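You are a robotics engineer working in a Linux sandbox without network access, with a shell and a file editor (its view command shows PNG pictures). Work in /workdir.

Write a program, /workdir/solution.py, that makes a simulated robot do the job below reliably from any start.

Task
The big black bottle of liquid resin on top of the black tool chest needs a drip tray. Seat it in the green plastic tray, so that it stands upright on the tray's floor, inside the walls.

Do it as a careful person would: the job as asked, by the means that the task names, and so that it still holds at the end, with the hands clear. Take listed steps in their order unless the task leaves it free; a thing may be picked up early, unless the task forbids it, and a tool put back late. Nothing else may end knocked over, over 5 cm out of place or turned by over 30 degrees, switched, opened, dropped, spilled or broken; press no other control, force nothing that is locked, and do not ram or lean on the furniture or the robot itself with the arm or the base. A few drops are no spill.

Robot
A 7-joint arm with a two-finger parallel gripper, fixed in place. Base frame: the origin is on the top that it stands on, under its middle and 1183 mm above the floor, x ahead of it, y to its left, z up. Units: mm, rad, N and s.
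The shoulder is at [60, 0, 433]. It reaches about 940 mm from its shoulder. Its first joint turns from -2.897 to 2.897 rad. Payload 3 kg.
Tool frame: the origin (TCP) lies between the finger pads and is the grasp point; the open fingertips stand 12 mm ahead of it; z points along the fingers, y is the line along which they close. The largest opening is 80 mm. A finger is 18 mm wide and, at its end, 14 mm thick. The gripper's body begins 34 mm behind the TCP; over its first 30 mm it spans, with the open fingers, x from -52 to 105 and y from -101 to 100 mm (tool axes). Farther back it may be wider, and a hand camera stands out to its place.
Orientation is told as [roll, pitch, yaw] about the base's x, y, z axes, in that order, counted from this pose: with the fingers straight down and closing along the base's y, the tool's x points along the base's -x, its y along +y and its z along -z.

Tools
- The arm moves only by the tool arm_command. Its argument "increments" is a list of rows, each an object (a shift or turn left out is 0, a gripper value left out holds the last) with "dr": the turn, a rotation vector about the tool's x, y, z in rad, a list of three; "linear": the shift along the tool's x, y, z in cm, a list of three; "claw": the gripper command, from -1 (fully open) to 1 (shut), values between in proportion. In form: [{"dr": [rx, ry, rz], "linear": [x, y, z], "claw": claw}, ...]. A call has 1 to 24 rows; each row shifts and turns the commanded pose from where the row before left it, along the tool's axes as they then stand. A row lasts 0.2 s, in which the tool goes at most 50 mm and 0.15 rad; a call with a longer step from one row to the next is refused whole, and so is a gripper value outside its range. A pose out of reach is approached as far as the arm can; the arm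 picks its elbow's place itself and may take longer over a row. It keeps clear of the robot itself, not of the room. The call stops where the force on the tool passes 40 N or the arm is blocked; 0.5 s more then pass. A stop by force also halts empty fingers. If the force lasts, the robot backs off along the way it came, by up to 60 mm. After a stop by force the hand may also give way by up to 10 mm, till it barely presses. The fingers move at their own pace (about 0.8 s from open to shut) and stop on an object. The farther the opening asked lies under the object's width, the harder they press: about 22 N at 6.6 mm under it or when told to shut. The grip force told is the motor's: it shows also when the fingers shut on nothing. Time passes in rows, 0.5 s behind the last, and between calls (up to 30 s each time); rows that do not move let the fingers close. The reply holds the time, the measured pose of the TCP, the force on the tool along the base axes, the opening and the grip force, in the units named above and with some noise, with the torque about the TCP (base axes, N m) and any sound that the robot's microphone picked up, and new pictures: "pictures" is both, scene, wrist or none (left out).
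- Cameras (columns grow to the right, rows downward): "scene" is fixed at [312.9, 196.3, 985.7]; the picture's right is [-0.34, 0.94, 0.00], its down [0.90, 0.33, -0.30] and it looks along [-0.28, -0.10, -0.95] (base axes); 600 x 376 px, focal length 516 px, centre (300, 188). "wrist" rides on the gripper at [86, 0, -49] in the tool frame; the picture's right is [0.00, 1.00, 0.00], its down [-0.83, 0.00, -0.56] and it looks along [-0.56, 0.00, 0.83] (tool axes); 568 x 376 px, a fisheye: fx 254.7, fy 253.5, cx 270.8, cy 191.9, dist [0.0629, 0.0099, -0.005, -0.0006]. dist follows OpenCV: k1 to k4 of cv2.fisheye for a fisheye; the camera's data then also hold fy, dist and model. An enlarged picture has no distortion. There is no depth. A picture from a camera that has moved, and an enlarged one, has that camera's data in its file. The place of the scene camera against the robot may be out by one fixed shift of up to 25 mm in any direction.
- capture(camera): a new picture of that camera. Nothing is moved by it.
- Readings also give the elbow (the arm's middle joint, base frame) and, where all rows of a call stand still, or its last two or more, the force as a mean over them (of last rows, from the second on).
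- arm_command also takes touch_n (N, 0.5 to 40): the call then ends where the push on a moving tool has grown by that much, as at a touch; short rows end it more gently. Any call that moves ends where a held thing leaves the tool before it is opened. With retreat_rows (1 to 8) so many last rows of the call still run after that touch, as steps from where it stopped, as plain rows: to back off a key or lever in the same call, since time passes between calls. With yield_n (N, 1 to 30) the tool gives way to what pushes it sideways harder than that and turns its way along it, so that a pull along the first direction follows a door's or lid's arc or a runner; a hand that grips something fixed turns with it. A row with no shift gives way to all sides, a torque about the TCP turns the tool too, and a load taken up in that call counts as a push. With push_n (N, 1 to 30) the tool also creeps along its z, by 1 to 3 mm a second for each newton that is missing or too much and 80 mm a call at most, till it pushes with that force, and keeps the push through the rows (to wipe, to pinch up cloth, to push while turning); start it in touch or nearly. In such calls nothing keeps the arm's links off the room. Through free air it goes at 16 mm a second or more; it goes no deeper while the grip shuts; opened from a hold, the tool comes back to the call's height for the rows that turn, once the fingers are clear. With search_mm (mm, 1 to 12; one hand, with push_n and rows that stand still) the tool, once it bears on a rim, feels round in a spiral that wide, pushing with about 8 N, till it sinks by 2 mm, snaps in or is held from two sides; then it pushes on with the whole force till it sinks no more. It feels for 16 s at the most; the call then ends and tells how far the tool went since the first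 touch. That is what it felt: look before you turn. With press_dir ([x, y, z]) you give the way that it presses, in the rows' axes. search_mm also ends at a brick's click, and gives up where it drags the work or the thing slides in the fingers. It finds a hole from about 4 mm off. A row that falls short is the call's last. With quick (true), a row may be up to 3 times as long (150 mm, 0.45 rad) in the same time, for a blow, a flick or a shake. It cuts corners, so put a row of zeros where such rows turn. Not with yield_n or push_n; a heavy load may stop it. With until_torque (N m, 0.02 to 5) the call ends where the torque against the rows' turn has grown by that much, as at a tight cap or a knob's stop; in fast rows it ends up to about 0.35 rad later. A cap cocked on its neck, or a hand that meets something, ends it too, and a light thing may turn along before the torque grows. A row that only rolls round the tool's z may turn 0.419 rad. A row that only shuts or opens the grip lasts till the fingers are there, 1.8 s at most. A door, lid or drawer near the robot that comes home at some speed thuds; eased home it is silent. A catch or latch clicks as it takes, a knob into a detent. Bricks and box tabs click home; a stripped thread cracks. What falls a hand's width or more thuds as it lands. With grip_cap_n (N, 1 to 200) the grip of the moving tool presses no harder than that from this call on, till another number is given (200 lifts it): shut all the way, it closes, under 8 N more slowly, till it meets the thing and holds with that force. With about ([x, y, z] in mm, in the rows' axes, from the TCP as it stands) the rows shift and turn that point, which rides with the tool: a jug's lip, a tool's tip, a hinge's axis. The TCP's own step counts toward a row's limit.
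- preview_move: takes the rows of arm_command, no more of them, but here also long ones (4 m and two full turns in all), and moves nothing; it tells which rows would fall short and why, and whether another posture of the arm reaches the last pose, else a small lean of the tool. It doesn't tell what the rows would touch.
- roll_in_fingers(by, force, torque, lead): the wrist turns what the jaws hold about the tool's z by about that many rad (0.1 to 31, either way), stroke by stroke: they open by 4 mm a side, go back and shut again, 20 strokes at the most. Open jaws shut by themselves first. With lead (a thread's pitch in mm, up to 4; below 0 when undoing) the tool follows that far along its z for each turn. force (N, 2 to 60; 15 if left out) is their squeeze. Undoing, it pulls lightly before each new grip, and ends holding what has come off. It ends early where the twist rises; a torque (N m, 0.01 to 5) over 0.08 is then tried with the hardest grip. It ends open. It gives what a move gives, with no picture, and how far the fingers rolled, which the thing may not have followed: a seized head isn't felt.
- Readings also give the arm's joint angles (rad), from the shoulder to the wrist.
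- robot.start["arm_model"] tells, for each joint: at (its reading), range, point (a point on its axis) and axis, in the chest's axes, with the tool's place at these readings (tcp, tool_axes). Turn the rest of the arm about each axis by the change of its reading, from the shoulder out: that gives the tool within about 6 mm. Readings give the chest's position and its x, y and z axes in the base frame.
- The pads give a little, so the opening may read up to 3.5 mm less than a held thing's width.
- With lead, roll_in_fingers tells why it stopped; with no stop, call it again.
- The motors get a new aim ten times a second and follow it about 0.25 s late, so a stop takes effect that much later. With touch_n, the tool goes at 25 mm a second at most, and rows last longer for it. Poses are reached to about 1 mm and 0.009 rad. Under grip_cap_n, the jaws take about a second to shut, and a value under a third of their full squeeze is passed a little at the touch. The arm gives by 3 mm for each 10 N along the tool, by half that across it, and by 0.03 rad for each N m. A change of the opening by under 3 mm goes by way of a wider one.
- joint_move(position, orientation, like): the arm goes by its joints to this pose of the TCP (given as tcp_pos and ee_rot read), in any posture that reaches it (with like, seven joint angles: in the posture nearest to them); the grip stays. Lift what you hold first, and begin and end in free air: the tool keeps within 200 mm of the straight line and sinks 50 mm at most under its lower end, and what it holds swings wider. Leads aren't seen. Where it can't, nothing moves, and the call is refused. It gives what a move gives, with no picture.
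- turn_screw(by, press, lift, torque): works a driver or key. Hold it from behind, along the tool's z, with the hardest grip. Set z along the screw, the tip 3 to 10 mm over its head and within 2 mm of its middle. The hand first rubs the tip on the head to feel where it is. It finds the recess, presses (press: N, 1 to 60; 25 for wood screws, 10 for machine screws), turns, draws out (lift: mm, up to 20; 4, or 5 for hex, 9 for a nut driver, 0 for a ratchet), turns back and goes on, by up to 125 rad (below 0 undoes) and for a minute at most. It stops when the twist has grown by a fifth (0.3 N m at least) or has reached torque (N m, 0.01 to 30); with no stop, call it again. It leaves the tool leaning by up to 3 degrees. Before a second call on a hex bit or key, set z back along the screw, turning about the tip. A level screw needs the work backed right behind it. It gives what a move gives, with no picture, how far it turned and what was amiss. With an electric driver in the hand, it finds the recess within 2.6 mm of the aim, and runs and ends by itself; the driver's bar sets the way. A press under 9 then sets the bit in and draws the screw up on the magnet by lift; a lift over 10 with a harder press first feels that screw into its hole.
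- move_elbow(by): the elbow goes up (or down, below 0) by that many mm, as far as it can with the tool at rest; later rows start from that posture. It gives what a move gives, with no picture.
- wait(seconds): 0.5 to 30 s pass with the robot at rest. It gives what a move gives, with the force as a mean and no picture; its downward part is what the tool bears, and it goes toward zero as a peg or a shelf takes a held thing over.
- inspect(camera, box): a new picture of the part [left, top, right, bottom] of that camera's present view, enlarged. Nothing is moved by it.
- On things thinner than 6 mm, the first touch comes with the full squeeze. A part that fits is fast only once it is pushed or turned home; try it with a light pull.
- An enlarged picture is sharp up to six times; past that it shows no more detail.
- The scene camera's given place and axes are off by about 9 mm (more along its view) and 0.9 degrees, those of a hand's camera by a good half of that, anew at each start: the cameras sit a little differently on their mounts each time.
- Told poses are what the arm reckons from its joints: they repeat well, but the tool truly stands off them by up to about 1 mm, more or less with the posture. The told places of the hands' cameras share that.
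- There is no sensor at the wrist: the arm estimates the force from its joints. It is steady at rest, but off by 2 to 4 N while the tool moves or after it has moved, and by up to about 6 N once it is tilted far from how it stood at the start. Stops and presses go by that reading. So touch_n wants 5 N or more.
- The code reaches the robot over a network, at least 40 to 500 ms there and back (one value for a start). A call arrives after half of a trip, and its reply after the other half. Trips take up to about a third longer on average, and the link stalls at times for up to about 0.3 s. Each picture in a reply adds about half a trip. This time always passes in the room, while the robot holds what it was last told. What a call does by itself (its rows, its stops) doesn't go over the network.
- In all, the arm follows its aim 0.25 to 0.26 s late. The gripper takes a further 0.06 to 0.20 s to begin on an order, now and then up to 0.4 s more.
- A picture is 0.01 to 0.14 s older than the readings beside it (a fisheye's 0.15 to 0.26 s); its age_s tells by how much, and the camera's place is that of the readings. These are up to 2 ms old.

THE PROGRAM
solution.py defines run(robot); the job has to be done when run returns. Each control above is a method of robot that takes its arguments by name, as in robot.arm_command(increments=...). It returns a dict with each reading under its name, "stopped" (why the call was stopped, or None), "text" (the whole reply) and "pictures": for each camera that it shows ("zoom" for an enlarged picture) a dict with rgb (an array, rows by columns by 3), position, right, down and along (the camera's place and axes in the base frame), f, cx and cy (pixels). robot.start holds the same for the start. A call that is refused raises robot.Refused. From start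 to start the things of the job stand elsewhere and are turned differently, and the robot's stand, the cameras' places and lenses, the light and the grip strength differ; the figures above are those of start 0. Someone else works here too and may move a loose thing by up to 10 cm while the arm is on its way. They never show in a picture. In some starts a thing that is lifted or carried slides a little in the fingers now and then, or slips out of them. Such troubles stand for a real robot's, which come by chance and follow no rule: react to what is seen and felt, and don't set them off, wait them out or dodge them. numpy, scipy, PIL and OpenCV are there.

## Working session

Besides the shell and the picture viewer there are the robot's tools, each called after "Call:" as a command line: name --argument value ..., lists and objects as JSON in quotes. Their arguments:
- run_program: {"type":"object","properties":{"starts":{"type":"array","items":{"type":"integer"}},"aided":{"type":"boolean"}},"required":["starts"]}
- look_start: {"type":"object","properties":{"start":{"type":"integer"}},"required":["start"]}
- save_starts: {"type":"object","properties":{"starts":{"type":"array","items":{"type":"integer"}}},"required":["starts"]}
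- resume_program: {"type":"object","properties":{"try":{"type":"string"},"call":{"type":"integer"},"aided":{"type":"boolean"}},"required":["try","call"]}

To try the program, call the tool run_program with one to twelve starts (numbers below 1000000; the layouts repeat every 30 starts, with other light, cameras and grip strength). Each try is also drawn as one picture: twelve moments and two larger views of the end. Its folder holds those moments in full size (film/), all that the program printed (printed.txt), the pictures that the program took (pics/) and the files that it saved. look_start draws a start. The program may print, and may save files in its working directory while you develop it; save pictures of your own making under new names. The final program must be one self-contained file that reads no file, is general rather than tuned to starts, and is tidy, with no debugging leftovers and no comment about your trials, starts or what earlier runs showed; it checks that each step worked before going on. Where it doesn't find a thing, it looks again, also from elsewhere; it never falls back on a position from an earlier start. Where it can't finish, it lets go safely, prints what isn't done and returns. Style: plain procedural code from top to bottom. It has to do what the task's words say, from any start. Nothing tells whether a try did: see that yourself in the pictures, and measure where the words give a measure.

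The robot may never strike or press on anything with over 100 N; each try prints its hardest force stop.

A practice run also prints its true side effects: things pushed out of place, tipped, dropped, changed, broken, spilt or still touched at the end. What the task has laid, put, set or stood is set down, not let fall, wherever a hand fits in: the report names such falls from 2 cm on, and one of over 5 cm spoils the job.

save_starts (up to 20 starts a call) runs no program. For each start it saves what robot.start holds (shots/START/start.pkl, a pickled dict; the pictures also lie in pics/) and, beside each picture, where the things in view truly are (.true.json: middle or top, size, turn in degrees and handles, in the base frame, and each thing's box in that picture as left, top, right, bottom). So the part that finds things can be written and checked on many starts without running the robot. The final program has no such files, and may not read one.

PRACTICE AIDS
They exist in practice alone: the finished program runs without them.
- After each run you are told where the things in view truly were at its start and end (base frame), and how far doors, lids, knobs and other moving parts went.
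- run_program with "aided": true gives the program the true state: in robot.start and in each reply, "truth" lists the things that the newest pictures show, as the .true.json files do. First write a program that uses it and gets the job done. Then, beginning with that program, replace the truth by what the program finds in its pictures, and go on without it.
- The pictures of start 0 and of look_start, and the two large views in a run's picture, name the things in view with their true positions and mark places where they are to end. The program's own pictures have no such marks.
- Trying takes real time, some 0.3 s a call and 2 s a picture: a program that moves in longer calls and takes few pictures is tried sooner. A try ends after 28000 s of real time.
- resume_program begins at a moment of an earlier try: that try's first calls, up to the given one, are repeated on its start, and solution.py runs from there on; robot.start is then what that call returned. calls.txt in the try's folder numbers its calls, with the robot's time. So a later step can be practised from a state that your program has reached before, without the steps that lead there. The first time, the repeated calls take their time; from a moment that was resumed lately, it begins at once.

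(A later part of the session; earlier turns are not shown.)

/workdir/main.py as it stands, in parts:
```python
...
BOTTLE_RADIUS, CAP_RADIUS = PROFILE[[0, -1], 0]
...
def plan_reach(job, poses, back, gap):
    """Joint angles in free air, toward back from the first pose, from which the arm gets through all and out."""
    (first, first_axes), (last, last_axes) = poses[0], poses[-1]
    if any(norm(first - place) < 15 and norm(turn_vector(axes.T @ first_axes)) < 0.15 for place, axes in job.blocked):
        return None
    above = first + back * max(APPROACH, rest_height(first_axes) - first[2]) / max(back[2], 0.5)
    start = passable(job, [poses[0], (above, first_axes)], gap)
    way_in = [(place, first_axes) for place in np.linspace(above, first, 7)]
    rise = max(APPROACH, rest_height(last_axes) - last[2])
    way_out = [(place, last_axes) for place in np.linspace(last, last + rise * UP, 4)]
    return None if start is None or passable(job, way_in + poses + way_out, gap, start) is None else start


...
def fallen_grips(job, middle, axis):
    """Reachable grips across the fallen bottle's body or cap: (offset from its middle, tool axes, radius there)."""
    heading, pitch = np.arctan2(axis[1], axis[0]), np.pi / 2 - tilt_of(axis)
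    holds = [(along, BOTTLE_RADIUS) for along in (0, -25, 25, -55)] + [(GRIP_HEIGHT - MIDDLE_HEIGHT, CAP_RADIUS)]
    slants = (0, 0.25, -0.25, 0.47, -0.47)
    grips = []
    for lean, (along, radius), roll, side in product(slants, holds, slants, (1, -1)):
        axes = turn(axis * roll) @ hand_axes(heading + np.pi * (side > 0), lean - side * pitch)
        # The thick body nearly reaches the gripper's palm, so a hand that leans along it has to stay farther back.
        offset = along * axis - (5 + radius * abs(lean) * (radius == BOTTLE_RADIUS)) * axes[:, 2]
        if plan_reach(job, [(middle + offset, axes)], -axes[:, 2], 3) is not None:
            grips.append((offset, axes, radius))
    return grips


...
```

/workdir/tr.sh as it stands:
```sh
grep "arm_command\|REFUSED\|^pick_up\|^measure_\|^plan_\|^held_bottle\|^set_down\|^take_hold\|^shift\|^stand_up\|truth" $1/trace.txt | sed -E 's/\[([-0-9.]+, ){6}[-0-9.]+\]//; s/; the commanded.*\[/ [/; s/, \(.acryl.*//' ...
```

```bash
cd /workdir && d=$(ls -dt runs/* | head -1); echo $d; sh tr.sh $d 230 | grep -v "^plan_righting" | head -70
```

```text
runs/026_start337
  truth [('resin', [327.0, 122.0, 35.0], 176.0, 90), ('parts', [474.0, 222.0, 38.0], -99.0, 0)
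  truth [('resin', [327.0, 122.0, 35.0], 176.0, 90), ('parts', [474.0, 222.0, 38.0], -99.0, 0)]
  truth [('resin', [327.0, 122.0, 35.0], 176.0, 90), ('parts', [474.0, 222.0, 38.0], -99.0, 0)
measure_tray  [526.13 271.06  35.  ] None -> True [1.3s]
measure_bottle  [427.78  31.35   0.  ] -> ([320.01  34.67  32.23],[0.08 1.   0.05]) [8.9s]
plan_shift  ([320.01  34.67  32.23],[0.08 1.   0.05]) -> ([-0.21 -0.08  0.    2.8   0.66  0.86  0.95],(([330.25  98.06  54.46],z[-0.18  0.51 -0.84]),([330.25  98.06  58.46],z[-0.18  0.51 -0.84]),([327.07 104.72  58.5 ],z[-0.18  0.
  > arm_command 24 165.6 [344.2, 57.0, 120.9] [-0.5, 0.7, -1.2] 79.9 0.1   []
  > arm_command 16 169.6 [330.1, 97.1, 55.0] [0.0, 0.8, 1.1] 79.9 0.1   []
  > arm_command 3 171.3 [330.2, 96.9, 55.0] [0.7, 1.1, 1.4] 69.8 37.6   []
take_hold  ([320.01  34.67  32.23],[0.08 1.   0.05]) [-0.21 -0.08  0.    2.8   0.66  0.86  0.95] (([329.47  97.93  54.46],z[-0.18  0.51 -0.84]),([329.47  97.93  58.46],z[-0.18  0.51 -0.84]),([326.3  104.59  58.5 ],z[-0.18  0.51 -0
  > arm_command 14 174.9 [288.6, 184.8, 59.0] [1.0, -0.5, -5.9] 69.8 36.6   []
  > arm_command 10 176.4 [288.6, 184.4, 55.0] [1.1, -2.3, -4.4] 69.8 37.2  stopped in row 4: the force on the tool changed by as much as was asked []
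  > arm_command 3 178.0 [288.5, 184.4, 55.0] [0.4, -1.4, 0.8] 79.9 0.0   []
shift_into_open  ([320.01  34.67  32.23],[0.08 1.   0.05]) -> None [5.1s]
stand_up  ([320.01  34.67  32.23],[0.08 1.   0.05]) -> None [6.4s]
  > arm_command 12 181.1 [288.3, 183.7, 219.8] [0.2, 0.9, -0.4] 79.9 0.0   []
  truth [('resin', [286.0, 209.0, 35.0], 175.0, 90), ('parts', [474.0, 222.0, 38.0], -99.0, 0)
measure_bottle  [288.3 183.7 219.8] -> ([278.09 121.13  31.61],[0.09 0.99 0.04]) [8.3s]
  truth [('resin', [286.0, 209.0, 35.0], 175.0, 90), ('parts', [474.0, 222.0, 38.0], -99.0, 0)]
  truth [('resin', [286.0, 209.0, 35.0], 175.0, 90), ('parts', [474.0, 222.0, 38.0], -99.0, 0)
measure_tray  [473.68 221.92   4.56] ([278.09 121.13  31.61],[0.09 0.99 0.04]) -> True [1.2s]
  > arm_command 24 223.6 [292.0, 279.7, 103.4] [-0.7, -1.2, -0.5] 79.9 0.0   []
  > arm_command 13 226.9 [292.5, 279.5, 39.4] [-0.5, -2.5, 1.9] 79.9 0.2   []
  > arm_command 3 228.7 [292.5, 279.6, 39.5] [-0.3, -2.6, 1.9] 39.6 37.1   []
take_hold  ([278.09 121.13  31.61],[0.09 0.99 0.04]) [ 1.06  0.4   0.    2.21 -0.35  1.5  -0.21] (([293.02 278.41  38.7 ],z[-0.08 -0.84 -0.54]),([294.54 295.    38.7 ],z[-0.08 -0.84 -0.54]),([296.05 311.6   38.7 ],z[-0.08 -0.84 -0
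  > arm_command 24 234.2 [287.5, 218.4, 155.3] [-0.9, 0.0, 3.5] 39.1 9.3   []
  > arm_command 9 236.8 [280.0, 135.6, 159.8] [-1.1, -2.8, 3.1] 39.1 9.3   []
  > arm_command 3 238.9 [279.5, 135.2, 159.8] [-1.3, -1.7, -0.3] 79.9 0.0   []
stand_up  ([278.09 121.13  31.61],[0.09 0.99 0.04]) -> None [3.4s]
  > arm_command 5 240.7 [280.1, 136.3, 218.0] [0.8, -0.6, -0.4] 79.9 0.0   []
  truth [('resin', [279.0, 123.0, 88.0], 137.0, 0), ('parts', [474.0, 222.0, 38.0], -99.0, 0)
measure_bottle  [280.1 136.3 218. ] -> ([279.44 122.37   0.  ],[0. 0. 1.]) [0.7s]
  truth [('resin', [279.0, 123.0, 88.0], 137.0, 0), ('parts', [474.0, 222.0, 38.0], -99.0, 0)]
  truth [('resin', [279.0, 123.0, 88.0], 137.0, 0), ('parts', [474.0, 222.0, 38.0], -99.0, 0)
measure_tray  [473.78 221.56   4.56] ([279.44 122.37   0.  ],[0. 0. 1.]) -> True [1.2s]
plan_pick  [279.44 122.37   0.  ] -> ([ 0.51 -0.24 -0.    2.95  0.    0.78  0.  ],(([279.44 122.37 158.  ],z[-0.3  -0.17 -0.94]))) [0.1s]
  > arm_command 13 268.5 [280.2, 121.3, 157.8] [0.1, -1.6, 0.7] 79.9 0.1   []
  > arm_command 3 270.2 [279.4, 121.4, 157.8] [0.1, -0.2, 0.2] 39.6 36.7   []
take_hold  ([279.44 122.37   0.  ],[0. 0. 1.]) [ 0.51 -0.24 -0.    2.95  0.    0.78  0.  ] (([279.61 121.18 158.  ],z[-0.3  -0.17 -0.94])) 19.80 -> None [0.2s]
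  > arm_command 4 271.8 [279.0, 120.9, 197.8] [-0.3, -0.9, -7.2] 39.4 36.8   []
pick_up  ([279.44 122.37   0.  ],[0. 0. 1.]) -> None [0.3s]
  truth [('resin', [279.0, 122.0, 128.0], 137.0, 0), ('parts', [474.0, 222.0, 38.0], -99.0, 0)
held_bottle  view20 -> ([278.22 119.06  41.09],[0.01 0.   1.  ]) [0.2s]
  > arm_command 24 278.9 [431.1, 199.5, 262.4] [-0.5, -1.5, -4.3] 39.2 37.4   []
  > arm_command 6 280.9 [475.1, 221.6, 262.6] [-1.2, -1.2, -3.2] 39.2 37.0   []
  truth [('resin', [477.0, 222.0, 192.0], 135.0, 1), ('parts', [474.0, 222.0, 38.0], -99.0, 0)
held_bottle  view21 -> ([476.95 220.45 105.74],[-0.01 -0.    1.  ]) [0.2s]
  > arm_command 18 286.2 [476.4, 221.4, 173.1] [-0.8, 0.5, -5.6] 39.2 37.0   []
  > arm_command 16 288.9 [475.8, 221.0, 161.2] [0.6, -1.3, -6.4] 39.2 36.9  stopped in row 9: the force on the tool changed by as much as was asked []
  > arm_command 10 290.2 [475.7, 221.6, 161.2] [0.1, -1.4, -5.6] 39.2 37.2  stopped in row 3: the force on the tool changed by as much as was asked []
  > arm_command 3 292.0 [476.0, 221.7, 161.0] [-0.2, -1.7, -1.5] 79.9 0.1   []
set_down  -> None [0.0s]
  > arm_command 5 293.7 [475.6, 221.6, 219.6] [-1.1, -1.8, -0.7] 79.9 0.0   []
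  truth [('resin', [479.0, 222.0, 90.0], 135.0, 0), ('parts', [474.0, 222.0, 38.0], -99.0, 0)
measure_bottle  [475.6 221.6 219.6] -> ([478.71 221.32   0.  ],[0. 0. 1.]) [0.7s]
  truth [('resin', [479.0, 222.0, 90.0], 135.0, 0), ('parts', [474.0, 222.0, 38.0], -99.0, 0)]
  truth [('resin', [479.0, 222.0, 90.0], 135.0, 0), ('parts', [474.0, 222.0, 38.0], -99.0, 0)
measure_tray  [474.01 221.82   4.55] ([478.71 221.32   0.  ],[0. 0. 1.]) -> True [1.1s]
```

```bash
cd /workdir && python3 - <<'E'
s=open('main.py').read()
a='''        offset = along * axis - (5 + radius * abs(lean) * (radius == BOTTLE_RADIUS)) * axes[:, 2]
'''
b='''        stand_off = 5 + (radius * abs(lean) if radius == BOTTLE_RADIUS else 0)
        offset = along * axis - stand_off * axes[:, 2]
'''
assert a in s
s=s.replace(a,b)
a='''    """Joint angles in free air, toward back from the first pose, from which the arm gets through all and out."""
'''
b='''    """Joint angles in free air, toward back from the first pose, from which the arm gets through all and out.

    A first pose that the hand has failed to reach before is not tried again.
    """
'''
assert a in s
open('main.py','w').write(s.replace(a,b))
E
cp main.py solution.py; cp main.py main_v9.py; python3 -m pyflakes solution.py 2>&1 | head; awk 'length>120' solution.py; OMP_NUM_THREADS=1 timeout 500 python3 t3.py
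```

```text
python3.13: No module named pyflakes
2 ['S 9s', 'FAIL [  99.37 -246.73   36.  ] [-0.3   0.95  0.  ] places 5 32s', 'S 8s']
4 ['FAIL [ 104.4  -132.81   36.  ] [-0.96 -0.27  0.  ] places 17 27s', 'R 1s', 'S 1s']
5 ['S 5s', 'R 3s', 'R 1s']
11 ['S 25s', 'R 2s', 'S 4s']
14 ['FAIL [ 87.65 232.72  36.  ] [-0.64  0.77  0.  ] places 11 33s', 'FAIL [146.26 258.04  36.  ] [-0.95 -0.3   0.  ] places 9 42s', 'FAIL [246.76 175.09  36.  ] [-0.9  -0.44  0.  ] places 11 88s']
20 ['S 10s', 'R 2s', 'R 2s']
21 ['S 4s', 'R 0s', 'S 5s']
23 ['S 9s', 'R 0s', 'S 2s']
27 ['R 8s', 'S 9s', 'S 7s']
29 ['S 12s', 'R 2s', 'R 0s']
```

Call:
run_program --starts '[387,222,223,224,225,226,227,228,229,230,231,232]' --aided false

```text
start 387: the program ran to its end; ended at 71 s after 37 calls; force stops 0; side effects: none; picture: runs/027_start387/film.png
truly, at the start (base frame, mm): resin bottle middle [232.0, 133.0, 88.0], turned -72.0 degrees; parts bin middle [316.0, 356.0, 38.0], turned -156.0 degrees; acrylic paint bottle middle [378.0, 191.0, 75.0], turned 64.0 degrees
truly, at the end (base frame, mm): resin bottle middle [317.0, 355.0, 90.0], turned -56.0 degrees; parts bin middle [316.0, 356.0, 38.0], turned -156.0 degrees; acrylic paint bottle middle [378.0, 191.0, 75.0], turned 64.0 degrees
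truly, parts that move: tool chest sixth drawer slides from 0 (shut) to 360 (open) mm: 0 at the start, 0 to 0 on the way, 0 at the end
The bottle stands in the tray.

start 222: the program ran to its end; ended at 109 s after 54 calls; force stops 0; side effects: none; picture: runs/027_start222/film.png
truly, at the start (base frame, mm): resin bottle middle [0.0, -310.0, 88.0], turned -159.0 degrees; parts bin middle [252.0, -358.0, 38.0], turned 127.0 degrees; acrylic paint bottle middle [215.0, -543.0, 75.0], turned -26.0 degrees
truly, at the end (base frame, mm): resin bottle middle [251.0, -359.0, 90.0], turned -119.0 degrees; parts bin middle [252.0, -358.0, 38.0], turned 127.0 degrees; acrylic paint bottle middle [215.0, -543.0, 75.0], turned -26.0 degrees; tool chest sixth drawer middle [44.0, -299.0, -146.0], slid to 0.0 (shut 0.0, open 360.0)
truly, parts that move: tool chest sixth drawer slides from 0 (shut) to 360 (open) mm: 0 at the start, 0 to 0 on the way, 0 at the end
Not yet: the bottle slipped out while it was carried
The bottle stands in the tray.

start 223: the program ran to its end; ended at 75 s after 37 calls; force stops 0; side effects: none; picture: runs/027_start223/film.png
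truly, at the start (base frame, mm): resin bottle middle [-2.0, -186.0, 88.0], turned -72.0 degrees; parts bin middle [59.0, -468.0, 38.0], turned 170.0 degrees; acrylic paint bottle middle [-182.0, -404.0, 75.0], turned -71.0 degrees
truly, at the end (base frame, mm): resin bottle middle [60.0, -469.0, 90.0], turned -53.0 degrees; parts bin middle [59.0, -468.0, 38.0], turned 170.0 degrees; acrylic paint bottle middle [-182.0, -404.0, 75.0], turned -71.0 degrees
truly, parts that move: tool chest sixth drawer slides from 0 (shut) to 360 (open) mm: 0 at the start, 0 to 0 on the way, 0 at the end
The bottle stands in the tray.

start 224: the program ran to its end; ended at 76 s after 38 calls; force stops 0; side effects: none; picture: runs/027_start224/film.png
truly, at the start (base frame, mm): resin bottle middle [253.0, 120.0, 88.0], turned 120.0 degrees; parts bin middle [110.0, 380.0, 38.0], turned -108.0 degrees; acrylic paint bottle middle [352.0, 236.0, 75.0], turned 64.0 degrees
truly, at the end (base frame, mm): resin bottle middle [111.0, 379.0, 90.0], turned 171.0 degrees; parts bin middle [110.0, 380.0, 38.0], turned -108.0 degrees; acrylic paint bottle middle [352.0, 236.0, 75.0], turned 64.0 degrees
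truly, parts that move: tool chest sixth drawer slides from 0 (shut) to 360 (open) mm: 0 at the start, 0 to 0 on the way, 0 at the end
The bottle stands in the tray.

start 225: the program ran to its end; ended at 184 s after 84 calls; force stops 0; side effects: none; picture: runs/027_start225/film.png
truly, at the start (base frame, mm): resin bottle middle [-264.0, 23.0, 88.0], turned 111.0 degrees; parts bin middle [361.0, 210.0, 38.0], turned -165.0 degrees; acrylic paint bottle middle [239.0, -82.0, 75.0], turned 19.0 degrees
truly, at the end (base frame, mm): resin bottle middle [359.0, 208.0, 90.0], turned -32.0 degrees; parts bin middle [361.0, 210.0, 38.0], turned -165.0 degrees; acrylic paint bottle middle [239.0, -82.0, 75.0], turned 19.0 degrees
Not yet: the bottle slid and is held only by the rim of its cap
Not yet: the bottle slipped out while it was carried
The bottle stands in the tray.

start 226: the program ran to its end; ended at 97 s after 52 calls; force stops 0; side effects: none; picture: runs/027_start226/film.png
truly, at the start (base frame, mm): resin bottle middle [-4.0, -229.0, 88.0], turned -77.0 degrees; parts bin middle [120.0, -388.0, 38.0], turned 157.0 degrees; acrylic paint bottle middle [213.0, -541.0, 75.0], turned -26.0 degrees
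truly, at the end (base frame, mm): resin bottle middle [120.0, -391.0, 90.0], turned -55.0 degrees; parts bin middle [120.0, -388.0, 38.0], turned 157.0 degrees; acrylic paint bottle middle [213.0, -541.0, 75.0], turned -26.0 degrees; tool chest sixth drawer middle [44.0, -299.0, -146.0], slid to 0.0 (shut 0.0, open 360.0)
truly, parts that move: tool chest sixth drawer slides from 0 (shut) to 360 (open) mm: 0 at the start, 0 to 0 on the way, 0 at the end
Not yet: the bottle slipped out while it was lifted
The bottle stands in the tray.

start 227: the program ran to its end; ended at 66 s after 36 calls; force stops 0; side effects: none; picture: runs/027_start227/film.png
truly, at the start (base frame, mm): resin bottle middle [233.0, 247.0, 88.0], turned -149.0 degrees; parts bin middle [150.0, 464.0, 38.0], turned -12.0 degrees; acrylic paint bottle middle [475.0, 358.0, 75.0], turned 64.0 degrees
truly, at the end (base frame, mm): resin bottle middle [152.0, 466.0, 90.0], turned -125.0 degrees; parts bin middle [150.0, 464.0, 38.0], turned -12.0 degrees; acrylic paint bottle middle [475.0, 358.0, 75.0], turned 64.0 degrees
truly, parts that move: tool chest sixth drawer slides from 0 (shut) to 360 (open) mm: 0 at the start, 0 to 0 on the way, 0 at the end
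The bottle stands in the tray.

start 228: the program ran to its end; ended at 198 s after 96 calls; force stops 0; side effects: none; picture: runs/027_start228/film.png
truly, at the start (base frame, mm): resin bottle middle [50.0, -292.0, 88.0], turned 41.0 degrees; parts bin middle [314.0, -376.0, 38.0], turned 161.0 degrees; acrylic paint bottle middle [214.0, -596.0, 75.0], turned -26.0 degrees
truly, at the end (base frame, mm): resin bottle middle [316.0, -377.0, 90.0], turned 73.0 degrees; parts bin middle [314.0, -376.0, 38.0], turned 161.0 degrees; acrylic paint bottle middle [214.0, -596.0, 75.0], turned -26.0 degrees
truly, parts that move: tool chest sixth drawer slides from 0 (shut) to 360 (open) mm: 0 at the start, 0 to 0 on the way, 0 at the end; tool chest fifth drawer slides from 0 (shut) to 360 (open) mm: 0 at the start, 0 to 0 on the way, 0 at the end
Not yet: the bottle slipped out while it was lifted
Not yet: the bottle slipped out while it was lifted
Not yet: the bottle slipped out while it was lifted
The bottle stands in the tray.

start 229: the program ran to its end; ended at 83 s after 36 calls; force stops 0; side effects: none; picture: runs/027_start229/film.png
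truly, at the start (base frame, mm): resin bottle middle [313.0, 63.0, 88.0], turned 110.0 degrees; parts bin middle [340.0, 350.0, 38.0], turned -45.0 degrees; acrylic paint bottle middle [540.0, 354.0, 75.0], turned 64.0 degrees
truly, at the end (base frame, mm): resin bottle middle [341.0, 349.0, 90.0], turned 148.0 degrees; parts bin middle [340.0, 350.0, 38.0], turned -44.0 degrees; acrylic paint bottle middle [540.0, 354.0, 75.0], turned 64.0 degrees
truly, parts that move: tool chest sixth drawer slides from 0 (shut) to 360 (open) mm: 0 at the start, 0 to 0 on the way, 0 at the end
The bottle stands in the tray.

start 230: the program ran to its end; ended at 69 s after 35 calls; force stops 0; side effects: none; picture: runs/027_start230/film.png
truly, at the start (base frame, mm): resin bottle middle [314.0, -38.0, 88.0], turned 69.0 degrees; parts bin middle [218.0, 206.0, 38.0], turned -149.0 degrees
truly, at the end (base frame, mm): resin bottle middle [218.0, 206.0, 90.0], turned 130.0 degrees; parts bin middle [218.0, 206.0, 38.0], turned -149.0 degrees; acrylic paint bottle middle [598.0, 270.0, 75.0], turned 64.0 degrees; tool chest sixth drawer middle [299.0, 44.0, -146.0], slid to 0.0 (shut 0.0, open 360.0)
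truly, parts that move: tool chest sixth drawer slides from 0 (shut) to 360 (open) mm: 0 at the start, 0 to 0 on the way, 0 at the end
The bottle stands in the tray.

start 231: the program ran to its end; ended at 71 s after 35 calls; force stops 0; side effects: none; picture: runs/027_start231/film.png
truly, at the start (base frame, mm): resin bottle middle [328.0, 185.0, 88.0], turned 57.0 degrees; parts bin middle [212.0, 328.0, 38.0], turned -162.0 degrees; acrylic paint bottle middle [439.0, 300.0, 75.0], turned 64.0 degrees
truly, at the end (base frame, mm): resin bottle middle [210.0, 337.0, 90.0], turned 88.0 degrees; parts bin middle [212.0, 328.0, 38.0], turned -162.0 degrees; acrylic paint bottle middle [439.0, 300.0, 75.0], turned 64.0 degrees
truly, parts that move: tool chest sixth drawer slides from 0 (shut) to 360 (open) mm: 0 at the start, 0 to 0 on the way, 0 at the end
The bottle stands in the tray.

start 232: the program ran to its end; ended at 74 s after 36 calls; force stops 0; side effects: none; picture: runs/027_start232/film.png
truly, at the start (base frame, mm): resin bottle middle [17.0, -355.0, 88.0], turned -82.0 degrees; parts bin middle [193.0, -149.0, 38.0], turned -86.0 degrees
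truly, at the end (base frame, mm): resin bottle middle [205.0, -148.0, 90.0], turned -31.0 degrees; parts bin middle [193.0, -149.0, 38.0], turned -86.0 degrees; acrylic paint bottle middle [-132.0, -375.0, 75.0], turned -71.0 degrees
The bottle stands in the tray.
```

Call:
run_program --starts '[233,234,235,236,237,238,239,5010,5011,5012,5013,5014]' --aided false

```text
start 233: the program ran to its end; ended at 136 s after 72 calls; force stops 0; side effects: none; picture: runs/028_start233/film.png
truly, at the start (base frame, mm): resin bottle middle [274.0, 79.0, 88.0], turned -78.0 degrees; parts bin middle [296.0, 348.0, 38.0], turned -51.0 degrees; acrylic paint bottle middle [436.0, 303.0, 75.0], turned 64.0 degrees
truly, at the end (base frame, mm): resin bottle middle [297.0, 348.0, 90.0], turned -47.0 degrees; parts bin middle [296.0, 348.0, 38.0], turned -51.0 degrees; acrylic paint bottle middle [436.0, 303.0, 75.0], turned 64.0 degrees
truly, parts that move: tool chest sixth drawer slides from 0 (shut) to 360 (open) mm: 0 at the start, 0 to 0 on the way, 0 at the end
Not yet: the bottle slipped out while it was carried
Not yet: the bottle slipped out while it was lifted
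The bottle stands in the tray.

start 234: the program ran to its end; ended at 72 s after 37 calls; force stops 0; side effects: none; picture: runs/028_start234/film.png
truly, at the start (base frame, mm): resin bottle middle [13.0, -243.0, 88.0], turned 103.0 degrees; parts bin middle [332.0, -218.0, 38.0], turned -47.0 degrees; acrylic paint bottle middle [121.0, -449.0, 75.0], turned -26.0 degrees
truly, at the end (base frame, mm): resin bottle middle [332.0, -219.0, 90.0], turned 165.0 degrees; parts bin middle [333.0, -218.0, 38.0], turned -47.0 degrees; acrylic paint bottle middle [121.0, -449.0, 75.0], turned -26.0 degrees
truly, parts that move: tool chest sixth drawer slides from 0 (shut) to 360 (open) mm: 0 at the start, 0 to 0 on the way, 0 at the end
The bottle stands in the tray.

start 235: the program ran to its end; ended at 83 s after 39 calls; force stops 0; side effects: none; picture: runs/028_start235/film.png
truly, at the start (base frame, mm): resin bottle middle [56.0, -226.0, 88.0], turned 110.0 degrees; parts bin middle [436.0, -170.0, 38.0], turned 150.0 degrees
truly, at the end (base frame, mm): resin bottle middle [434.0, -170.0, 90.0], turned 176.0 degrees; parts bin middle [436.0, -170.0, 38.0], turned 150.0 degrees; acrylic paint bottle middle [323.0, -416.0, 75.0], turned -26.0 degrees
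truly, parts that move: tool chest sixth drawer slides from 0 (shut) to 360 (open) mm: 0 at the start, 0 to 0 on the way, 0 at the end
The bottle stands in the tray.

start 236: the program ran to its end; ended at 80 s after 37 calls; force stops 0; side effects: none; picture: runs/028_start236/film.png
truly, at the start (base frame, mm): resin bottle middle [286.0, 126.0, 88.0], turned -125.0 degrees; parts bin middle [364.0, 376.0, 38.0], turned -42.0 degrees; acrylic paint bottle middle [485.0, 298.0, 75.0], turned 64.0 degrees
truly, at the end (base frame, mm): resin bottle middle [363.0, 375.0, 90.0], turned -103.0 degrees; parts bin middle [364.0, 376.0, 38.0], turned -42.0 degrees; acrylic paint bottle middle [485.0, 298.0, 75.0], turned 64.0 degrees
truly, parts that move: tool chest sixth drawer slides from 0 (shut) to 360 (open) mm: 0 at the start, 0 to 0 on the way, 0 at the end; tool chest fifth drawer slides from 0 (shut) to 360 (open) mm: 0 at the start, 0 to 0 on the way, 0 at the end
The bottle stands in the tray.

start 237: the program ran to its end; ended at 66 s after 37 calls; force stops 0; side effects: none; picture: runs/028_start237/film.png
truly, at the start (base frame, mm): resin bottle middle [232.0, 133.0, 88.0], turned -72.0 degrees; parts bin middle [316.0, 356.0, 38.0], turned -156.0 degrees
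truly, at the end (base frame, mm): resin bottle middle [317.0, 354.0, 90.0], turned -56.0 degrees; parts bin middle [316.0, 356.0, 38.0], turned -156.0 degrees; acrylic paint bottle middle [378.0, 191.0, 75.0], turned 64.0 degrees
truly, parts that move: tool chest sixth drawer slides from 0 (shut) to 360 (open) mm: 0 at the start, 0 to 0 on the way, 0 at the end
The bottle stands in the tray.

start 238: the program ran to its end; ended at 67 s after 37 calls; force stops 0; side effects: none; picture: runs/028_start238/film.png
truly, at the start (base frame, mm): resin bottle middle [33.0, -182.0, 88.0], turned -81.0 degrees; parts bin middle [54.0, -479.0, 38.0], turned -55.0 degrees
truly, at the end (base frame, mm): resin bottle middle [53.0, -479.0, 90.0], turned -73.0 degrees; parts bin middle [54.0, -479.0, 38.0], turned -55.0 degrees; acrylic paint bottle middle [-96.0, -573.0, 75.0], turned -71.0 degrees
truly, parts that move: tool chest sixth drawer slides from 0 (shut) to 360 (open) mm: 0 at the start, 0 to 0 on the way, 0 at the end
The bottle stands in the tray.

start 239: the program ran to its end; ended at 84 s after 35 calls; force stops 0; side effects: none; picture: runs/028_start239/film.png
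truly, at the start (base frame, mm): resin bottle middle [289.0, 88.0, 88.0], turned 67.0 degrees; parts bin middle [201.0, 284.0, 38.0], turned -70.0 degrees; acrylic paint bottle middle [314.0, 198.0, 75.0], turned 64.0 degrees
truly, at the end (base frame, mm): resin bottle middle [201.0, 284.0, 90.0], turned 110.0 degrees; parts bin middle [201.0, 284.0, 38.0], turned -70.0 degrees; acrylic paint bottle middle [314.0, 198.0, 75.0], turned 64.0 degrees
truly, parts that move: tool chest sixth drawer slides from 0 (shut) to 360 (open) mm: 0 at the start, 0 to 0 on the way, 0 at the end
The bottle stands in the tray.

start 5010: the program ran to its end; ended at 75 s after 37 calls; force stops 0; side effects: none; picture: runs/028_start5010/film.png
truly, at the start (base frame, mm): resin bottle middle [300.0, 27.0, 88.0], turned 135.0 degrees; parts bin middle [134.0, 290.0, 38.0], turned 31.0 degrees; acrylic paint bottle middle [455.0, 269.0, 75.0], turned 64.0 degrees
truly, at the end (base frame, mm): resin bottle middle [136.0, 290.0, 90.0], turned -156.0 degrees; parts bin middle [134.0, 290.0, 38.0], turned 31.0 degrees; acrylic paint bottle middle [455.0, 269.0, 75.0], turned 64.0 degrees
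truly, parts that move: tool chest sixth drawer slides from 0 (shut) to 360 (open) mm: 0 at the start, 0 to 0 on the way, 0 at the end
The bottle stands in the tray.

start 5011: the program ran to its end; ended at 71 s after 36 calls; force stops 0; side effects: none; picture: runs/028_start5011/film.png
truly, at the start (base frame, mm): resin bottle middle [236.0, 156.0, 88.0], turned 70.0 degrees; parts bin middle [337.0, 354.0, 38.0], turned 82.0 degrees; acrylic paint bottle middle [614.0, 286.0, 75.0], turned 64.0 degrees
truly, at the end (base frame, mm): resin bottle middle [338.0, 354.0, 90.0], turned 78.0 degrees; parts bin middle [337.0, 354.0, 38.0], turned 82.0 degrees; acrylic paint bottle middle [614.0, 286.0, 75.0], turned 64.0 degrees
truly, parts that move: tool chest sixth drawer slides from 0 (shut) to 360 (open) mm: 0 at the start, 0 to 0 on the way, 0 at the end
The bottle stands in the tray.

start 5012: the program ran to its end; ended at 69 s after 35 calls; force stops 0; side effects: none; picture: runs/028_start5012/film.png
truly, at the start (base frame, mm): resin bottle middle [79.0, -225.0, 88.0], turned -154.0 degrees; parts bin middle [287.0, -143.0, 38.0], turned 52.0 degrees; acrylic paint bottle middle [134.0, -320.0, 75.0], turned -26.0 degrees
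truly, at the end (base frame, mm): resin bottle middle [286.0, -141.0, 90.0], turned -101.0 degrees; parts bin middle [287.0, -143.0, 38.0], turned 52.0 degrees; acrylic paint bottle middle [134.0, -320.0, 75.0], turned -26.0 degrees
truly, parts that move: tool chest sixth drawer slides from 0 (shut) to 360 (open) mm: 0 at the start, 0 to 0 on the way, 0 at the end
The bottle stands in the tray.

start 5013: the program ran to its end; ended at 84 s after 41 calls; force stops 0; side effects: none; picture: runs/028_start5013/film.png
truly, at the start (base frame, mm): resin bottle middle [85.0, -240.0, 88.0], turned 135.0 degrees; parts bin middle [480.0, -36.0, 38.0], turned 107.0 degrees; acrylic paint bottle middle [498.0, -232.0, 75.0], turned 19.0 degrees
truly, at the end (base frame, mm): resin bottle middle [480.0, -38.0, 90.0], turned -146.0 degrees; parts bin middle [480.0, -36.0, 38.0], turned 107.0 degrees; acrylic paint bottle middle [498.0, -232.0, 75.0], turned 19.0 degrees
truly, parts that move: tool chest sixth drawer slides from 0 (shut) to 360 (open) mm: 0 at the start, 0 to 0 on the way, 0 at the end
The bottle stands in the tray.

start 5014: the program ran to its end; ended at 72 s after 35 calls; force stops 0; side effects: none; picture: runs/028_start5014/film.png
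truly, at the start (base frame, mm): resin bottle middle [26.0, -178.0, 88.0], turned -87.0 degrees; parts bin middle [178.0, -167.0, 38.0], turned 149.0 degrees
truly, at the end (base frame, mm): resin bottle middle [165.0, -186.0, 90.0], turned -46.0 degrees; parts bin middle [178.0, -167.0, 38.0], turned 149.0 degrees; acrylic paint bottle middle [-20.0, -473.0, 75.0], turned -71.0 degrees
truly, parts that move: tool chest sixth drawer slides from 0 (shut) to 360 (open) mm: 0 at the start, 0 to 0 on the way, 0 at the end
The bottle stands in the tray.
```

Call:
run_program --starts '[5015,5016,5017,5018,5019,5020,5021,5022,5023,5024,5025,5026]' --aided false

```text
start 5015: the program ran to its end; ended at 105 s after 42 calls; force stops 0; side effects: none; picture: runs/029_start5015/film.png
truly, at the start (base frame, mm): resin bottle middle [85.0, -209.0, 88.0], turned -128.0 degrees; parts bin middle [223.0, 284.0, 38.0], turned 138.0 degrees; acrylic paint bottle middle [409.0, 81.0, 75.0], turned 64.0 degrees
truly, at the end (base frame, mm): resin bottle middle [223.0, 283.0, 90.0], turned 16.0 degrees; parts bin middle [223.0, 283.0, 38.0], turned 138.0 degrees; acrylic paint bottle middle [409.0, 81.0, 75.0], turned 64.0 degrees
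truly, parts that move: tool chest sixth drawer slides from 0 (shut) to 360 (open) mm: 0 at the start, 0 to 0 on the way, 0 at the end
The bottle stands in the tray.

start 5016: the program ran to its end; ended at 63 s after 35 calls; force stops 0; side effects: none; picture: runs/029_start5016/film.png
truly, at the start (base frame, mm): resin bottle middle [282.0, -179.0, 88.0], turned -144.0 degrees; parts bin middle [341.0, 40.0, 38.0], turned 20.0 degrees; acrylic paint bottle middle [514.0, -232.0, 75.0], turned 19.0 degrees
truly, at the end (base frame, mm): resin bottle middle [342.0, 42.0, 90.0], turned -96.0 degrees; parts bin middle [341.0, 40.0, 38.0], turned 20.0 degrees; acrylic paint bottle middle [514.0, -232.0, 75.0], turned 19.0 degrees
truly, parts that move: tool chest sixth drawer slides from 0 (shut) to 360 (open) mm: 0 at the start, 0 to 0 on the way, 0 at the end
The bottle stands in the tray.

start 5017: the program ran to its end; ended at 74 s after 38 calls; force stops 0; side effects: none; picture: runs/029_start5017/film.png
truly, at the start (base frame, mm): resin bottle middle [243.0, 43.0, 88.0], turned 15.0 degrees; parts bin middle [517.0, 134.0, 38.0], turned -101.0 degrees; acrylic paint bottle middle [455.0, -82.0, 75.0], turned 19.0 degrees
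truly, at the end (base frame, mm): resin bottle middle [519.0, 136.0, 90.0], turned 18.0 degrees; parts bin middle [517.0, 134.0, 38.0], turned -101.0 degrees; acrylic paint bottle middle [455.0, -82.0, 75.0], turned 19.0 degrees
truly, parts that move: tool chest sixth drawer slides from 0 (shut) to 360 (open) mm: 0 at the start, 0 to 0 on the way, 0 at the end
The bottle stands in the tray.

start 5018: the program ran to its end; ended at 144 s after 80 calls; force stops 0; side effects: none; picture: runs/029_start5018/film.png
truly, at the start (base frame, mm): resin bottle middle [206.0, 70.0, 88.0], turned 130.0 degrees; parts bin middle [370.0, 402.0, 38.0], turned -132.0 degrees; acrylic paint bottle middle [465.0, 137.0, 75.0], turned 64.0 degrees
truly, at the end (base frame, mm): resin bottle middle [368.0, 404.0, 90.0], turned 155.0 degrees; parts bin middle [370.0, 402.0, 38.0], turned -132.0 degrees; acrylic paint bottle middle [465.0, 137.0, 75.0], turned 64.0 degrees
truly, parts that move: tool chest sixth drawer slides from 0 (shut) to 360 (open) mm: 0 at the start, 0 to 0 on the way, 0 at the end
Not yet: the bottle slid and is held only by the rim of its cap
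Not yet: the bottle slipped out while it was lifted
The bottle stands in the tray.

start 5019: the program ran to its end; ended at 73 s after 40 calls; force stops 0; side effects: none; picture: runs/029_start5019/film.png
truly, at the start (base frame, mm): resin bottle middle [191.0, -128.0, 88.0], turned -159.0 degrees; parts bin middle [512.0, 114.0, 38.0], turned -30.0 degrees; acrylic paint bottle middle [473.0, -180.0, 75.0], turned 19.0 degrees
truly, at the end (base frame, mm): resin bottle middle [512.0, 111.0, 90.0], turned -101.0 degrees; parts bin middle [512.0, 114.0, 38.0], turned -30.0 degrees; acrylic paint bottle middle [473.0, -180.0, 75.0], turned 19.0 degrees
truly, parts that move: tool chest sixth drawer slides from 0 (shut) to 360 (open) mm: 0 at the start, 0 to 0 on the way, 0 at the end
The bottle stands in the tray.

start 5020: the program ran to its end; ended at 183 s after 97 calls; force stops 0; side effects: none; picture: runs/029_start5020/film.png
truly, at the start (base frame, mm): resin bottle middle [62.0, -250.0, 88.0], turned -155.0 degrees; parts bin middle [48.0, -558.0, 38.0], turned 125.0 degrees; acrylic paint bottle middle [-132.0, -496.0, 75.0], turned -71.0 degrees
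truly, at the end (base frame, mm): resin bottle middle [46.0, -557.0, 90.0], turned -159.0 degrees; parts bin middle [48.0, -558.0, 38.0], turned 125.0 degrees; acrylic paint bottle middle [-132.0, -496.0, 75.0], turned -71.0 degrees
truly, parts that move: tool chest sixth drawer slides from 0 (shut) to 360 (open) mm: 0 at the start, 0 to 0 on the way, 0 at the end
Not yet: the bottle slipped out while it was lifted
Not yet: the bottle slipped out while it was lifted
Not yet: the bottle slipped out while it was carried
The bottle stands in the tray.

start 5021: the program ran to its end; ended at 112 s after 58 calls; force stops 0; side effects: none; picture: runs/029_start5021/film.png
truly, at the start (base frame, mm): resin bottle middle [260.0, -11.0, 88.0], turned 9.0 degrees; parts bin middle [391.0, 309.0, 38.0], turned -165.0 degrees; acrylic paint bottle middle [544.0, 216.0, 75.0], turned 64.0 degrees
truly, at the end (base frame, mm): resin bottle middle [392.0, 310.0, 90.0], turned 56.0 degrees; parts bin middle [391.0, 309.0, 38.0], turned -165.0 degrees; acrylic paint bottle middle [544.0, 216.0, 75.0], turned 64.0 degrees
truly, parts that move: tool chest sixth drawer slides from 0 (shut) to 360 (open) mm: 0 at the start, 0 to 0 on the way, 0 at the end
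Not yet: the bottle slipped out while it was carried
The bottle stands in the tray.

start 5022: the program ran to its end; ended at 74 s after 35 calls; force stops 0; side effects: none; picture: runs/029_start5022/film.png
truly, at the start (base frame, mm): resin bottle middle [0.0, -310.0, 88.0], turned -159.0 degrees; parts bin middle [252.0, -358.0, 38.0], turned 127.0 degrees; acrylic paint bottle middle [215.0, -543.0, 75.0], turned -26.0 degrees
truly, at the end (base frame, mm): resin bottle middle [252.0, -355.0, 90.0], turned -119.0 degrees; parts bin middle [252.0, -358.0, 38.0], turned 127.0 degrees; acrylic paint bottle middle [215.0, -543.0, 75.0], turned -26.0 degrees
truly, parts that move: tool chest sixth drawer slides from 0 (shut) to 360 (open) mm: 0 at the start, 0 to 0 on the way, 0 at the end
The bottle stands in the tray.

start 5023: the program ran to its end; ended at 71 s after 36 calls; force stops 0; side effects: none; picture: runs/029_start5023/film.png
truly, at the start (base frame, mm): resin bottle middle [-2.0, -186.0, 88.0], turned -72.0 degrees; parts bin middle [59.0, -468.0, 38.0], turned 170.0 degrees
truly, at the end (base frame, mm): resin bottle middle [58.0, -467.0, 90.0], turned -54.0 degrees; parts bin middle [59.0, -468.0, 38.0], turned 170.0 degrees; acrylic paint bottle middle [-182.0, -404.0, 75.0], turned -71.0 degrees
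truly, parts that move: tool chest sixth drawer slides from 0 (shut) to 360 (open) mm: 0 at the start, 0 to 0 on the way, 0 at the end
The bottle stands in the tray.

start 5024: the program ran to its end; ended at 72 s after 37 calls; force stops 0; side effects: none; picture: runs/029_start5024/film.png
truly, at the start (base frame, mm): resin bottle middle [253.0, 120.0, 88.0], turned 120.0 degrees; parts bin middle [110.0, 380.0, 38.0], turned -108.0 degrees; acrylic paint bottle middle [352.0, 236.0, 75.0], turned 64.0 degrees
truly, at the end (base frame, mm): resin bottle middle [110.0, 380.0, 90.0], turned 171.0 degrees; parts bin middle [110.0, 380.0, 38.0], turned -108.0 degrees; acrylic paint bottle middle [352.0, 236.0, 75.0], turned 64.0 degrees
truly, parts that move: tool chest sixth drawer slides from 0 (shut) to 360 (open) mm: 0 at the start, 0 to 0 on the way, 0 at the end
The bottle stands in the tray.

start 5025: the program ran to its end; ended at 102 s after 46 calls; force stops 0; side effects: none; picture: runs/029_start5025/film.png
truly, at the start (base frame, mm): resin bottle middle [-264.0, 23.0, 88.0], turned 111.0 degrees; parts bin middle [361.0, 210.0, 38.0], turned -165.0 degrees
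truly, at the end (base frame, mm): resin bottle middle [361.0, 207.0, 90.0], turned -30.0 degrees; parts bin middle [361.0, 210.0, 38.0], turned -165.0 degrees; acrylic paint bottle middle [239.0, -82.0, 75.0], turned 19.0 degrees
truly, parts that move: tool chest sixth drawer slides from 0 (shut) to 360 (open) mm: 0 at the start, 0 to 0 on the way, 0 at the end
The bottle stands in the tray.

start 5026: the program ran to its end; ended at 65 s after 35 calls; force stops 0; side effects: none; picture: runs/029_start5026/film.png
truly, at the start (base frame, mm): resin bottle middle [-4.0, -229.0, 88.0], turned -77.0 degrees; parts bin middle [120.0, -388.0, 38.0], turned 157.0 degrees; acrylic paint bottle middle [213.0, -541.0, 75.0], turned -26.0 degrees
truly, at the end (base frame, mm): resin bottle middle [121.0, -389.0, 90.0], turned -53.0 degrees; parts bin middle [119.0, -388.0, 38.0], turned 157.0 degrees; acrylic paint bottle middle [213.0, -541.0, 75.0], turned -26.0 degrees; tool chest sixth drawer middle [44.0, -299.0, -146.0], slid to 0.0 (shut 0.0, open 360.0)
truly, parts that move: tool chest sixth drawer slides from 0 (shut) to 360 (open) mm: 0 at the start, 0 to 0 on the way, 0 at the end; tool chest fifth drawer slides from 0 (shut) to 360 (open) mm: 0 at the start, 0 to 0 on the way, 0 at the end
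The bottle stands in the tray.
```

Call:
run_program --starts '[700007,700008,700009,700010,700011,700012,700013,700014,700015,700016,700017,700019]' --aided false

```text
start 700007: the program ran to its end; ended at 69 s after 36 calls; force stops 0; side effects: none; picture: runs/030_start700007/film.png
truly, at the start (base frame, mm): resin bottle middle [233.0, 247.0, 88.0], turned -149.0 degrees; parts bin middle [150.0, 464.0, 38.0], turned -12.0 degrees
truly, at the end (base frame, mm): resin bottle middle [151.0, 464.0, 90.0], turned -126.0 degrees; parts bin middle [150.0, 464.0, 38.0], turned -12.0 degrees; acrylic paint bottle middle [475.0, 358.0, 75.0], turned 64.0 degrees
truly, parts that move: tool chest sixth drawer slides from 0 (shut) to 360 (open) mm: 0 at the start, 0 to 0 on the way, 0 at the end
The bottle stands in the tray.

start 700008: the program ran to its end; ended at 101 s after 56 calls; force stops 0; side effects: none; picture: runs/030_start700008/film.png
truly, at the start (base frame, mm): resin bottle middle [50.0, -292.0, 88.0], turned 41.0 degrees; parts bin middle [314.0, -376.0, 38.0], turned 161.0 degrees
truly, at the end (base frame, mm): resin bottle middle [314.0, -377.0, 90.0], turned 72.0 degrees; parts bin middle [314.0, -376.0, 38.0], turned 161.0 degrees; acrylic paint bottle middle [214.0, -596.0, 75.0], turned -26.0 degrees
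truly, parts that move: tool chest sixth drawer slides from 0 (shut) to 360 (open) mm: 0 at the start, 0 to 0 on the way, 0 at the end
Not yet: the bottle slipped out while it was lifted
The bottle stands in the tray.

start 700009: the program ran to its end; ended at 103 s after 55 calls; force stops 0; side effects: none; picture: runs/030_start700009/film.png
truly, at the start (base frame, mm): resin bottle middle [313.0, 63.0, 88.0], turned 110.0 degrees; parts bin middle [340.0, 350.0, 38.0], turned -45.0 degrees
truly, at the end (base frame, mm): resin bottle middle [341.0, 348.0, 90.0], turned 154.0 degrees; parts bin middle [340.0, 350.0, 38.0], turned -45.0 degrees; acrylic paint bottle middle [540.0, 353.0, 75.0], turned 64.0 degrees
truly, parts that move: tool chest sixth drawer slides from 0 (shut) to 360 (open) mm: 0 at the start, 0 to 0 on the way, 0 at the end; tool chest fifth drawer slides from 0 (shut) to 360 (open) mm: 0 at the start, 0 to 0 on the way, 0 at the end
Not yet: the bottle slipped out while it was lifted
The bottle stands in the tray.

start 700010: the program ran to its end; ended at 72 s after 35 calls; force stops 0; side effects: none; picture: runs/030_start700010/film.png
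truly, at the start (base frame, mm): resin bottle middle [314.0, -38.0, 88.0], turned 69.0 degrees; parts bin middle [218.0, 206.0, 38.0], turned -149.0 degrees; acrylic paint bottle middle [598.0, 270.0, 75.0], turned 64.0 degrees
truly, at the end (base frame, mm): resin bottle middle [218.0, 204.0, 90.0], turned 130.0 degrees; parts bin middle [218.0, 206.0, 38.0], turned -149.0 degrees; acrylic paint bottle middle [598.0, 270.0, 75.0], turned 64.0 degrees; tool chest sixth drawer middle [299.0, 44.0, -146.0], slid to 0.0 (shut 0.0, open 360.0)
truly, parts that move: tool chest sixth drawer slides from 0 (shut) to 360 (open) mm: 0 at the start, 0 to 0 on the way, 0 at the end
The bottle stands in the tray.

start 700011: the program ran to its end; ended at 66 s after 35 calls; force stops 0; side effects: none; picture: runs/030_start700011/film.png
truly, at the start (base frame, mm): resin bottle middle [328.0, 185.0, 88.0], turned 57.0 degrees; parts bin middle [212.0, 328.0, 38.0], turned -162.0 degrees; acrylic paint bottle middle [439.0, 300.0, 75.0], turned 64.0 degrees
truly, at the end (base frame, mm): resin bottle middle [211.0, 328.0, 90.0], turned 88.0 degrees; parts bin middle [212.0, 328.0, 38.0], turned -162.0 degrees; acrylic paint bottle middle [439.0, 300.0, 75.0], turned 64.0 degrees
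truly, parts that move: tool chest sixth drawer slides from 0 (shut) to 360 (open) mm: 0 at the start, 0 to 0 on the way, 0 at the end
The bottle stands in the tray.

start 700012: the program ran to its end; ended at 67 s after 36 calls; force stops 0; side effects: none; picture: runs/030_start700012/film.png
truly, at the start (base frame, mm): resin bottle middle [17.0, -355.0, 88.0], turned -82.0 degrees; parts bin middle [193.0, -149.0, 38.0], turned -86.0 degrees
truly, at the end (base frame, mm): resin bottle middle [206.0, -149.0, 90.0], turned -31.0 degrees; parts bin middle [193.0, -149.0, 38.0], turned -86.0 degrees; acrylic paint bottle middle [-132.0, -375.0, 75.0], turned -71.0 degrees
The bottle stands in the tray.

start 700013: the program ran to its end; ended at 117 s after 58 calls; force stops 0; side effects: none; picture: runs/030_start700013/film.png
truly, at the start (base frame, mm): resin bottle middle [274.0, 79.0, 88.0], turned -78.0 degrees; parts bin middle [296.0, 348.0, 38.0], turned -51.0 degrees; acrylic paint bottle middle [436.0, 303.0, 75.0], turned 64.0 degrees
truly, at the end (base frame, mm): resin bottle middle [295.0, 347.0, 90.0], turned -44.0 degrees; parts bin middle [296.0, 348.0, 38.0], turned -51.0 degrees; acrylic paint bottle middle [436.0, 303.0, 75.0], turned 64.0 degrees
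truly, parts that move: tool chest sixth drawer slides from 0 (shut) to 360 (open) mm: 0 at the start, 0 to 0 on the way, 0 at the end
Not yet: the bottle slid and is held only by the rim of its cap
The bottle stands in the tray.

start 700014: the program ran to its end; ended at 177 s after 96 calls; force stops 0; side effects: none; picture: runs/030_start700014/film.png
truly, at the start (base frame, mm): resin bottle middle [13.0, -243.0, 88.0], turned 103.0 degrees; parts bin middle [332.0, -218.0, 38.0], turned -47.0 degrees; acrylic paint bottle middle [121.0, -449.0, 75.0], turned -26.0 degrees
truly, at the end (base frame, mm): resin bottle middle [331.0, -219.0, 90.0], turned 167.0 degrees; parts bin middle [332.0, -218.0, 38.0], turned -47.0 degrees; acrylic paint bottle middle [121.0, -449.0, 75.0], turned -26.0 degrees
truly, parts that move: tool chest sixth drawer slides from 0 (shut) to 360 (open) mm: 0 at the start, 0 to 0 on the way, 0 at the end
Not yet: the bottle slipped out while it was lifted
Not yet: the bottle slipped out while it was lifted
Not yet: the bottle slid and is held only by the rim of its cap
The bottle stands in the tray.

start 700015: the program ran to its end; ended at 79 s after 40 calls; force stops 0; side effects: none; picture: runs/030_start700015/film.png
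truly, at the start (base frame, mm): resin bottle middle [56.0, -226.0, 88.0], turned 110.0 degrees; parts bin middle [436.0, -170.0, 38.0], turned 150.0 degrees; acrylic paint bottle middle [323.0, -416.0, 75.0], turned -26.0 degrees
truly, at the end (base frame, mm): resin bottle middle [437.0, -170.0, 90.0], turned 176.0 degrees; parts bin middle [436.0, -170.0, 38.0], turned 150.0 degrees; acrylic paint bottle middle [323.0, -416.0, 75.0], turned -26.0 degrees
truly, parts that move: tool chest sixth drawer slides from 0 (shut) to 360 (open) mm: 0 at the start, 0 to 0 on the way, 0 at the end
The bottle stands in the tray.

start 700016: the program ran to its end; ended at 68 s after 36 calls; force stops 0; side effects: none; picture: runs/030_start700016/film.png
truly, at the start (base frame, mm): resin bottle middle [286.0, 126.0, 88.0], turned -125.0 degrees; parts bin middle [364.0, 376.0, 38.0], turned -42.0 degrees; acrylic paint bottle middle [485.0, 298.0, 75.0], turned 64.0 degrees
truly, at the end (base frame, mm): resin bottle middle [365.0, 374.0, 90.0], turned -103.0 degrees; parts bin middle [364.0, 376.0, 38.0], turned -42.0 degrees; acrylic paint bottle middle [485.0, 298.0, 75.0], turned 64.0 degrees
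truly, parts that move: tool chest sixth drawer slides from 0 (shut) to 360 (open) mm: 0 at the start, 0 to 0 on the way, 0 at the end; tool chest fifth drawer slides from 0 (shut) to 360 (open) mm: 0 at the start, 0 to 0 on the way, 0 at the end
The bottle stands in the tray.

start 700017: the program ran to its end; ended at 67 s after 36 calls; force stops 0; side effects: none; picture: runs/030_start700017/film.png
truly, at the start (base frame, mm): resin bottle middle [232.0, 133.0, 88.0], turned -72.0 degrees; parts bin middle [316.0, 356.0, 38.0], turned -156.0 degrees; acrylic paint bottle middle [378.0, 191.0, 75.0], turned 64.0 degrees
truly, at the end (base frame, mm): resin bottle middle [317.0, 354.0, 90.0], turned -56.0 degrees; parts bin middle [316.0, 356.0, 38.0], turned -156.0 degrees; acrylic paint bottle middle [378.0, 191.0, 75.0], turned 64.0 degrees
The bottle stands in the tray.

start 700019: the program ran to its end; ended at 68 s after 35 calls; force stops 0; side effects: none; picture: runs/030_start700019/film.png
truly, at the start (base frame, mm): resin bottle middle [289.0, 88.0, 88.0], turned 67.0 degrees; parts bin middle [201.0, 284.0, 38.0], turned -70.0 degrees; acrylic paint bottle middle [314.0, 198.0, 75.0], turned 64.0 degrees
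truly, at the end (base frame, mm): resin bottle middle [203.0, 283.0, 90.0], turned 112.0 degrees; parts bin middle [201.0, 284.0, 38.0], turned -70.0 degrees; acrylic paint bottle middle [314.0, 198.0, 75.0], turned 64.0 degrees
truly, parts that move: tool chest sixth drawer slides from 0 (shut) to 360 (open) mm: 0 at the start, 0 to 0 on the way, 0 at the end; tool chest fifth drawer slides from 0 (shut) to 360 (open) mm: 0 at the start, 0 to 0 on the way, 0 at the end
The bottle stands in the tray.
```

```bash
cd /workdir && cmp main.py solution.py && echo same && grep -n "truth\|open(\|pickle\|imwrite" solution.py; echo "slipped out:" $(grep -l "slipped out" runs/02[789]*/printed.txt runs/030*/printed.txt | wc -l) "any:" $(grep -l "Not yet" runs/02[789]*/printed.txt runs/030*/printed.txt | wc -l); cat runs/02[789]*/printed.txt runs/030*/printed.txt | sort | uniq -c; python3 - <<'E'
from PIL import Image; import glob,numpy as np
L=[np.array(Image.open(f).convert('RGB').crop((640,600,1280,1000)).resize((400,250))) for f in sorted(glob.glob('/workdir/runs/030*/film.png'))]
Image.fromarray(np.vstack([np.hstack(L[i:i+4]) for i in (0,4,8)])).save('/workdir/dbg.png')
E
```

```text
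same
905:def shift_into_open(job, bottle):
922:        return shift_into_open(job, bottle)
slipped out: 11 any: 12
      4 Not yet: the bottle slid and is held only by the rim of its cap
      5 Not yet: the bottle slipped out while it was carried
     12 Not yet: the bottle slipped out while it was lifted
     48 The bottle stands in the tray.
```

View /workdir/dbg.png

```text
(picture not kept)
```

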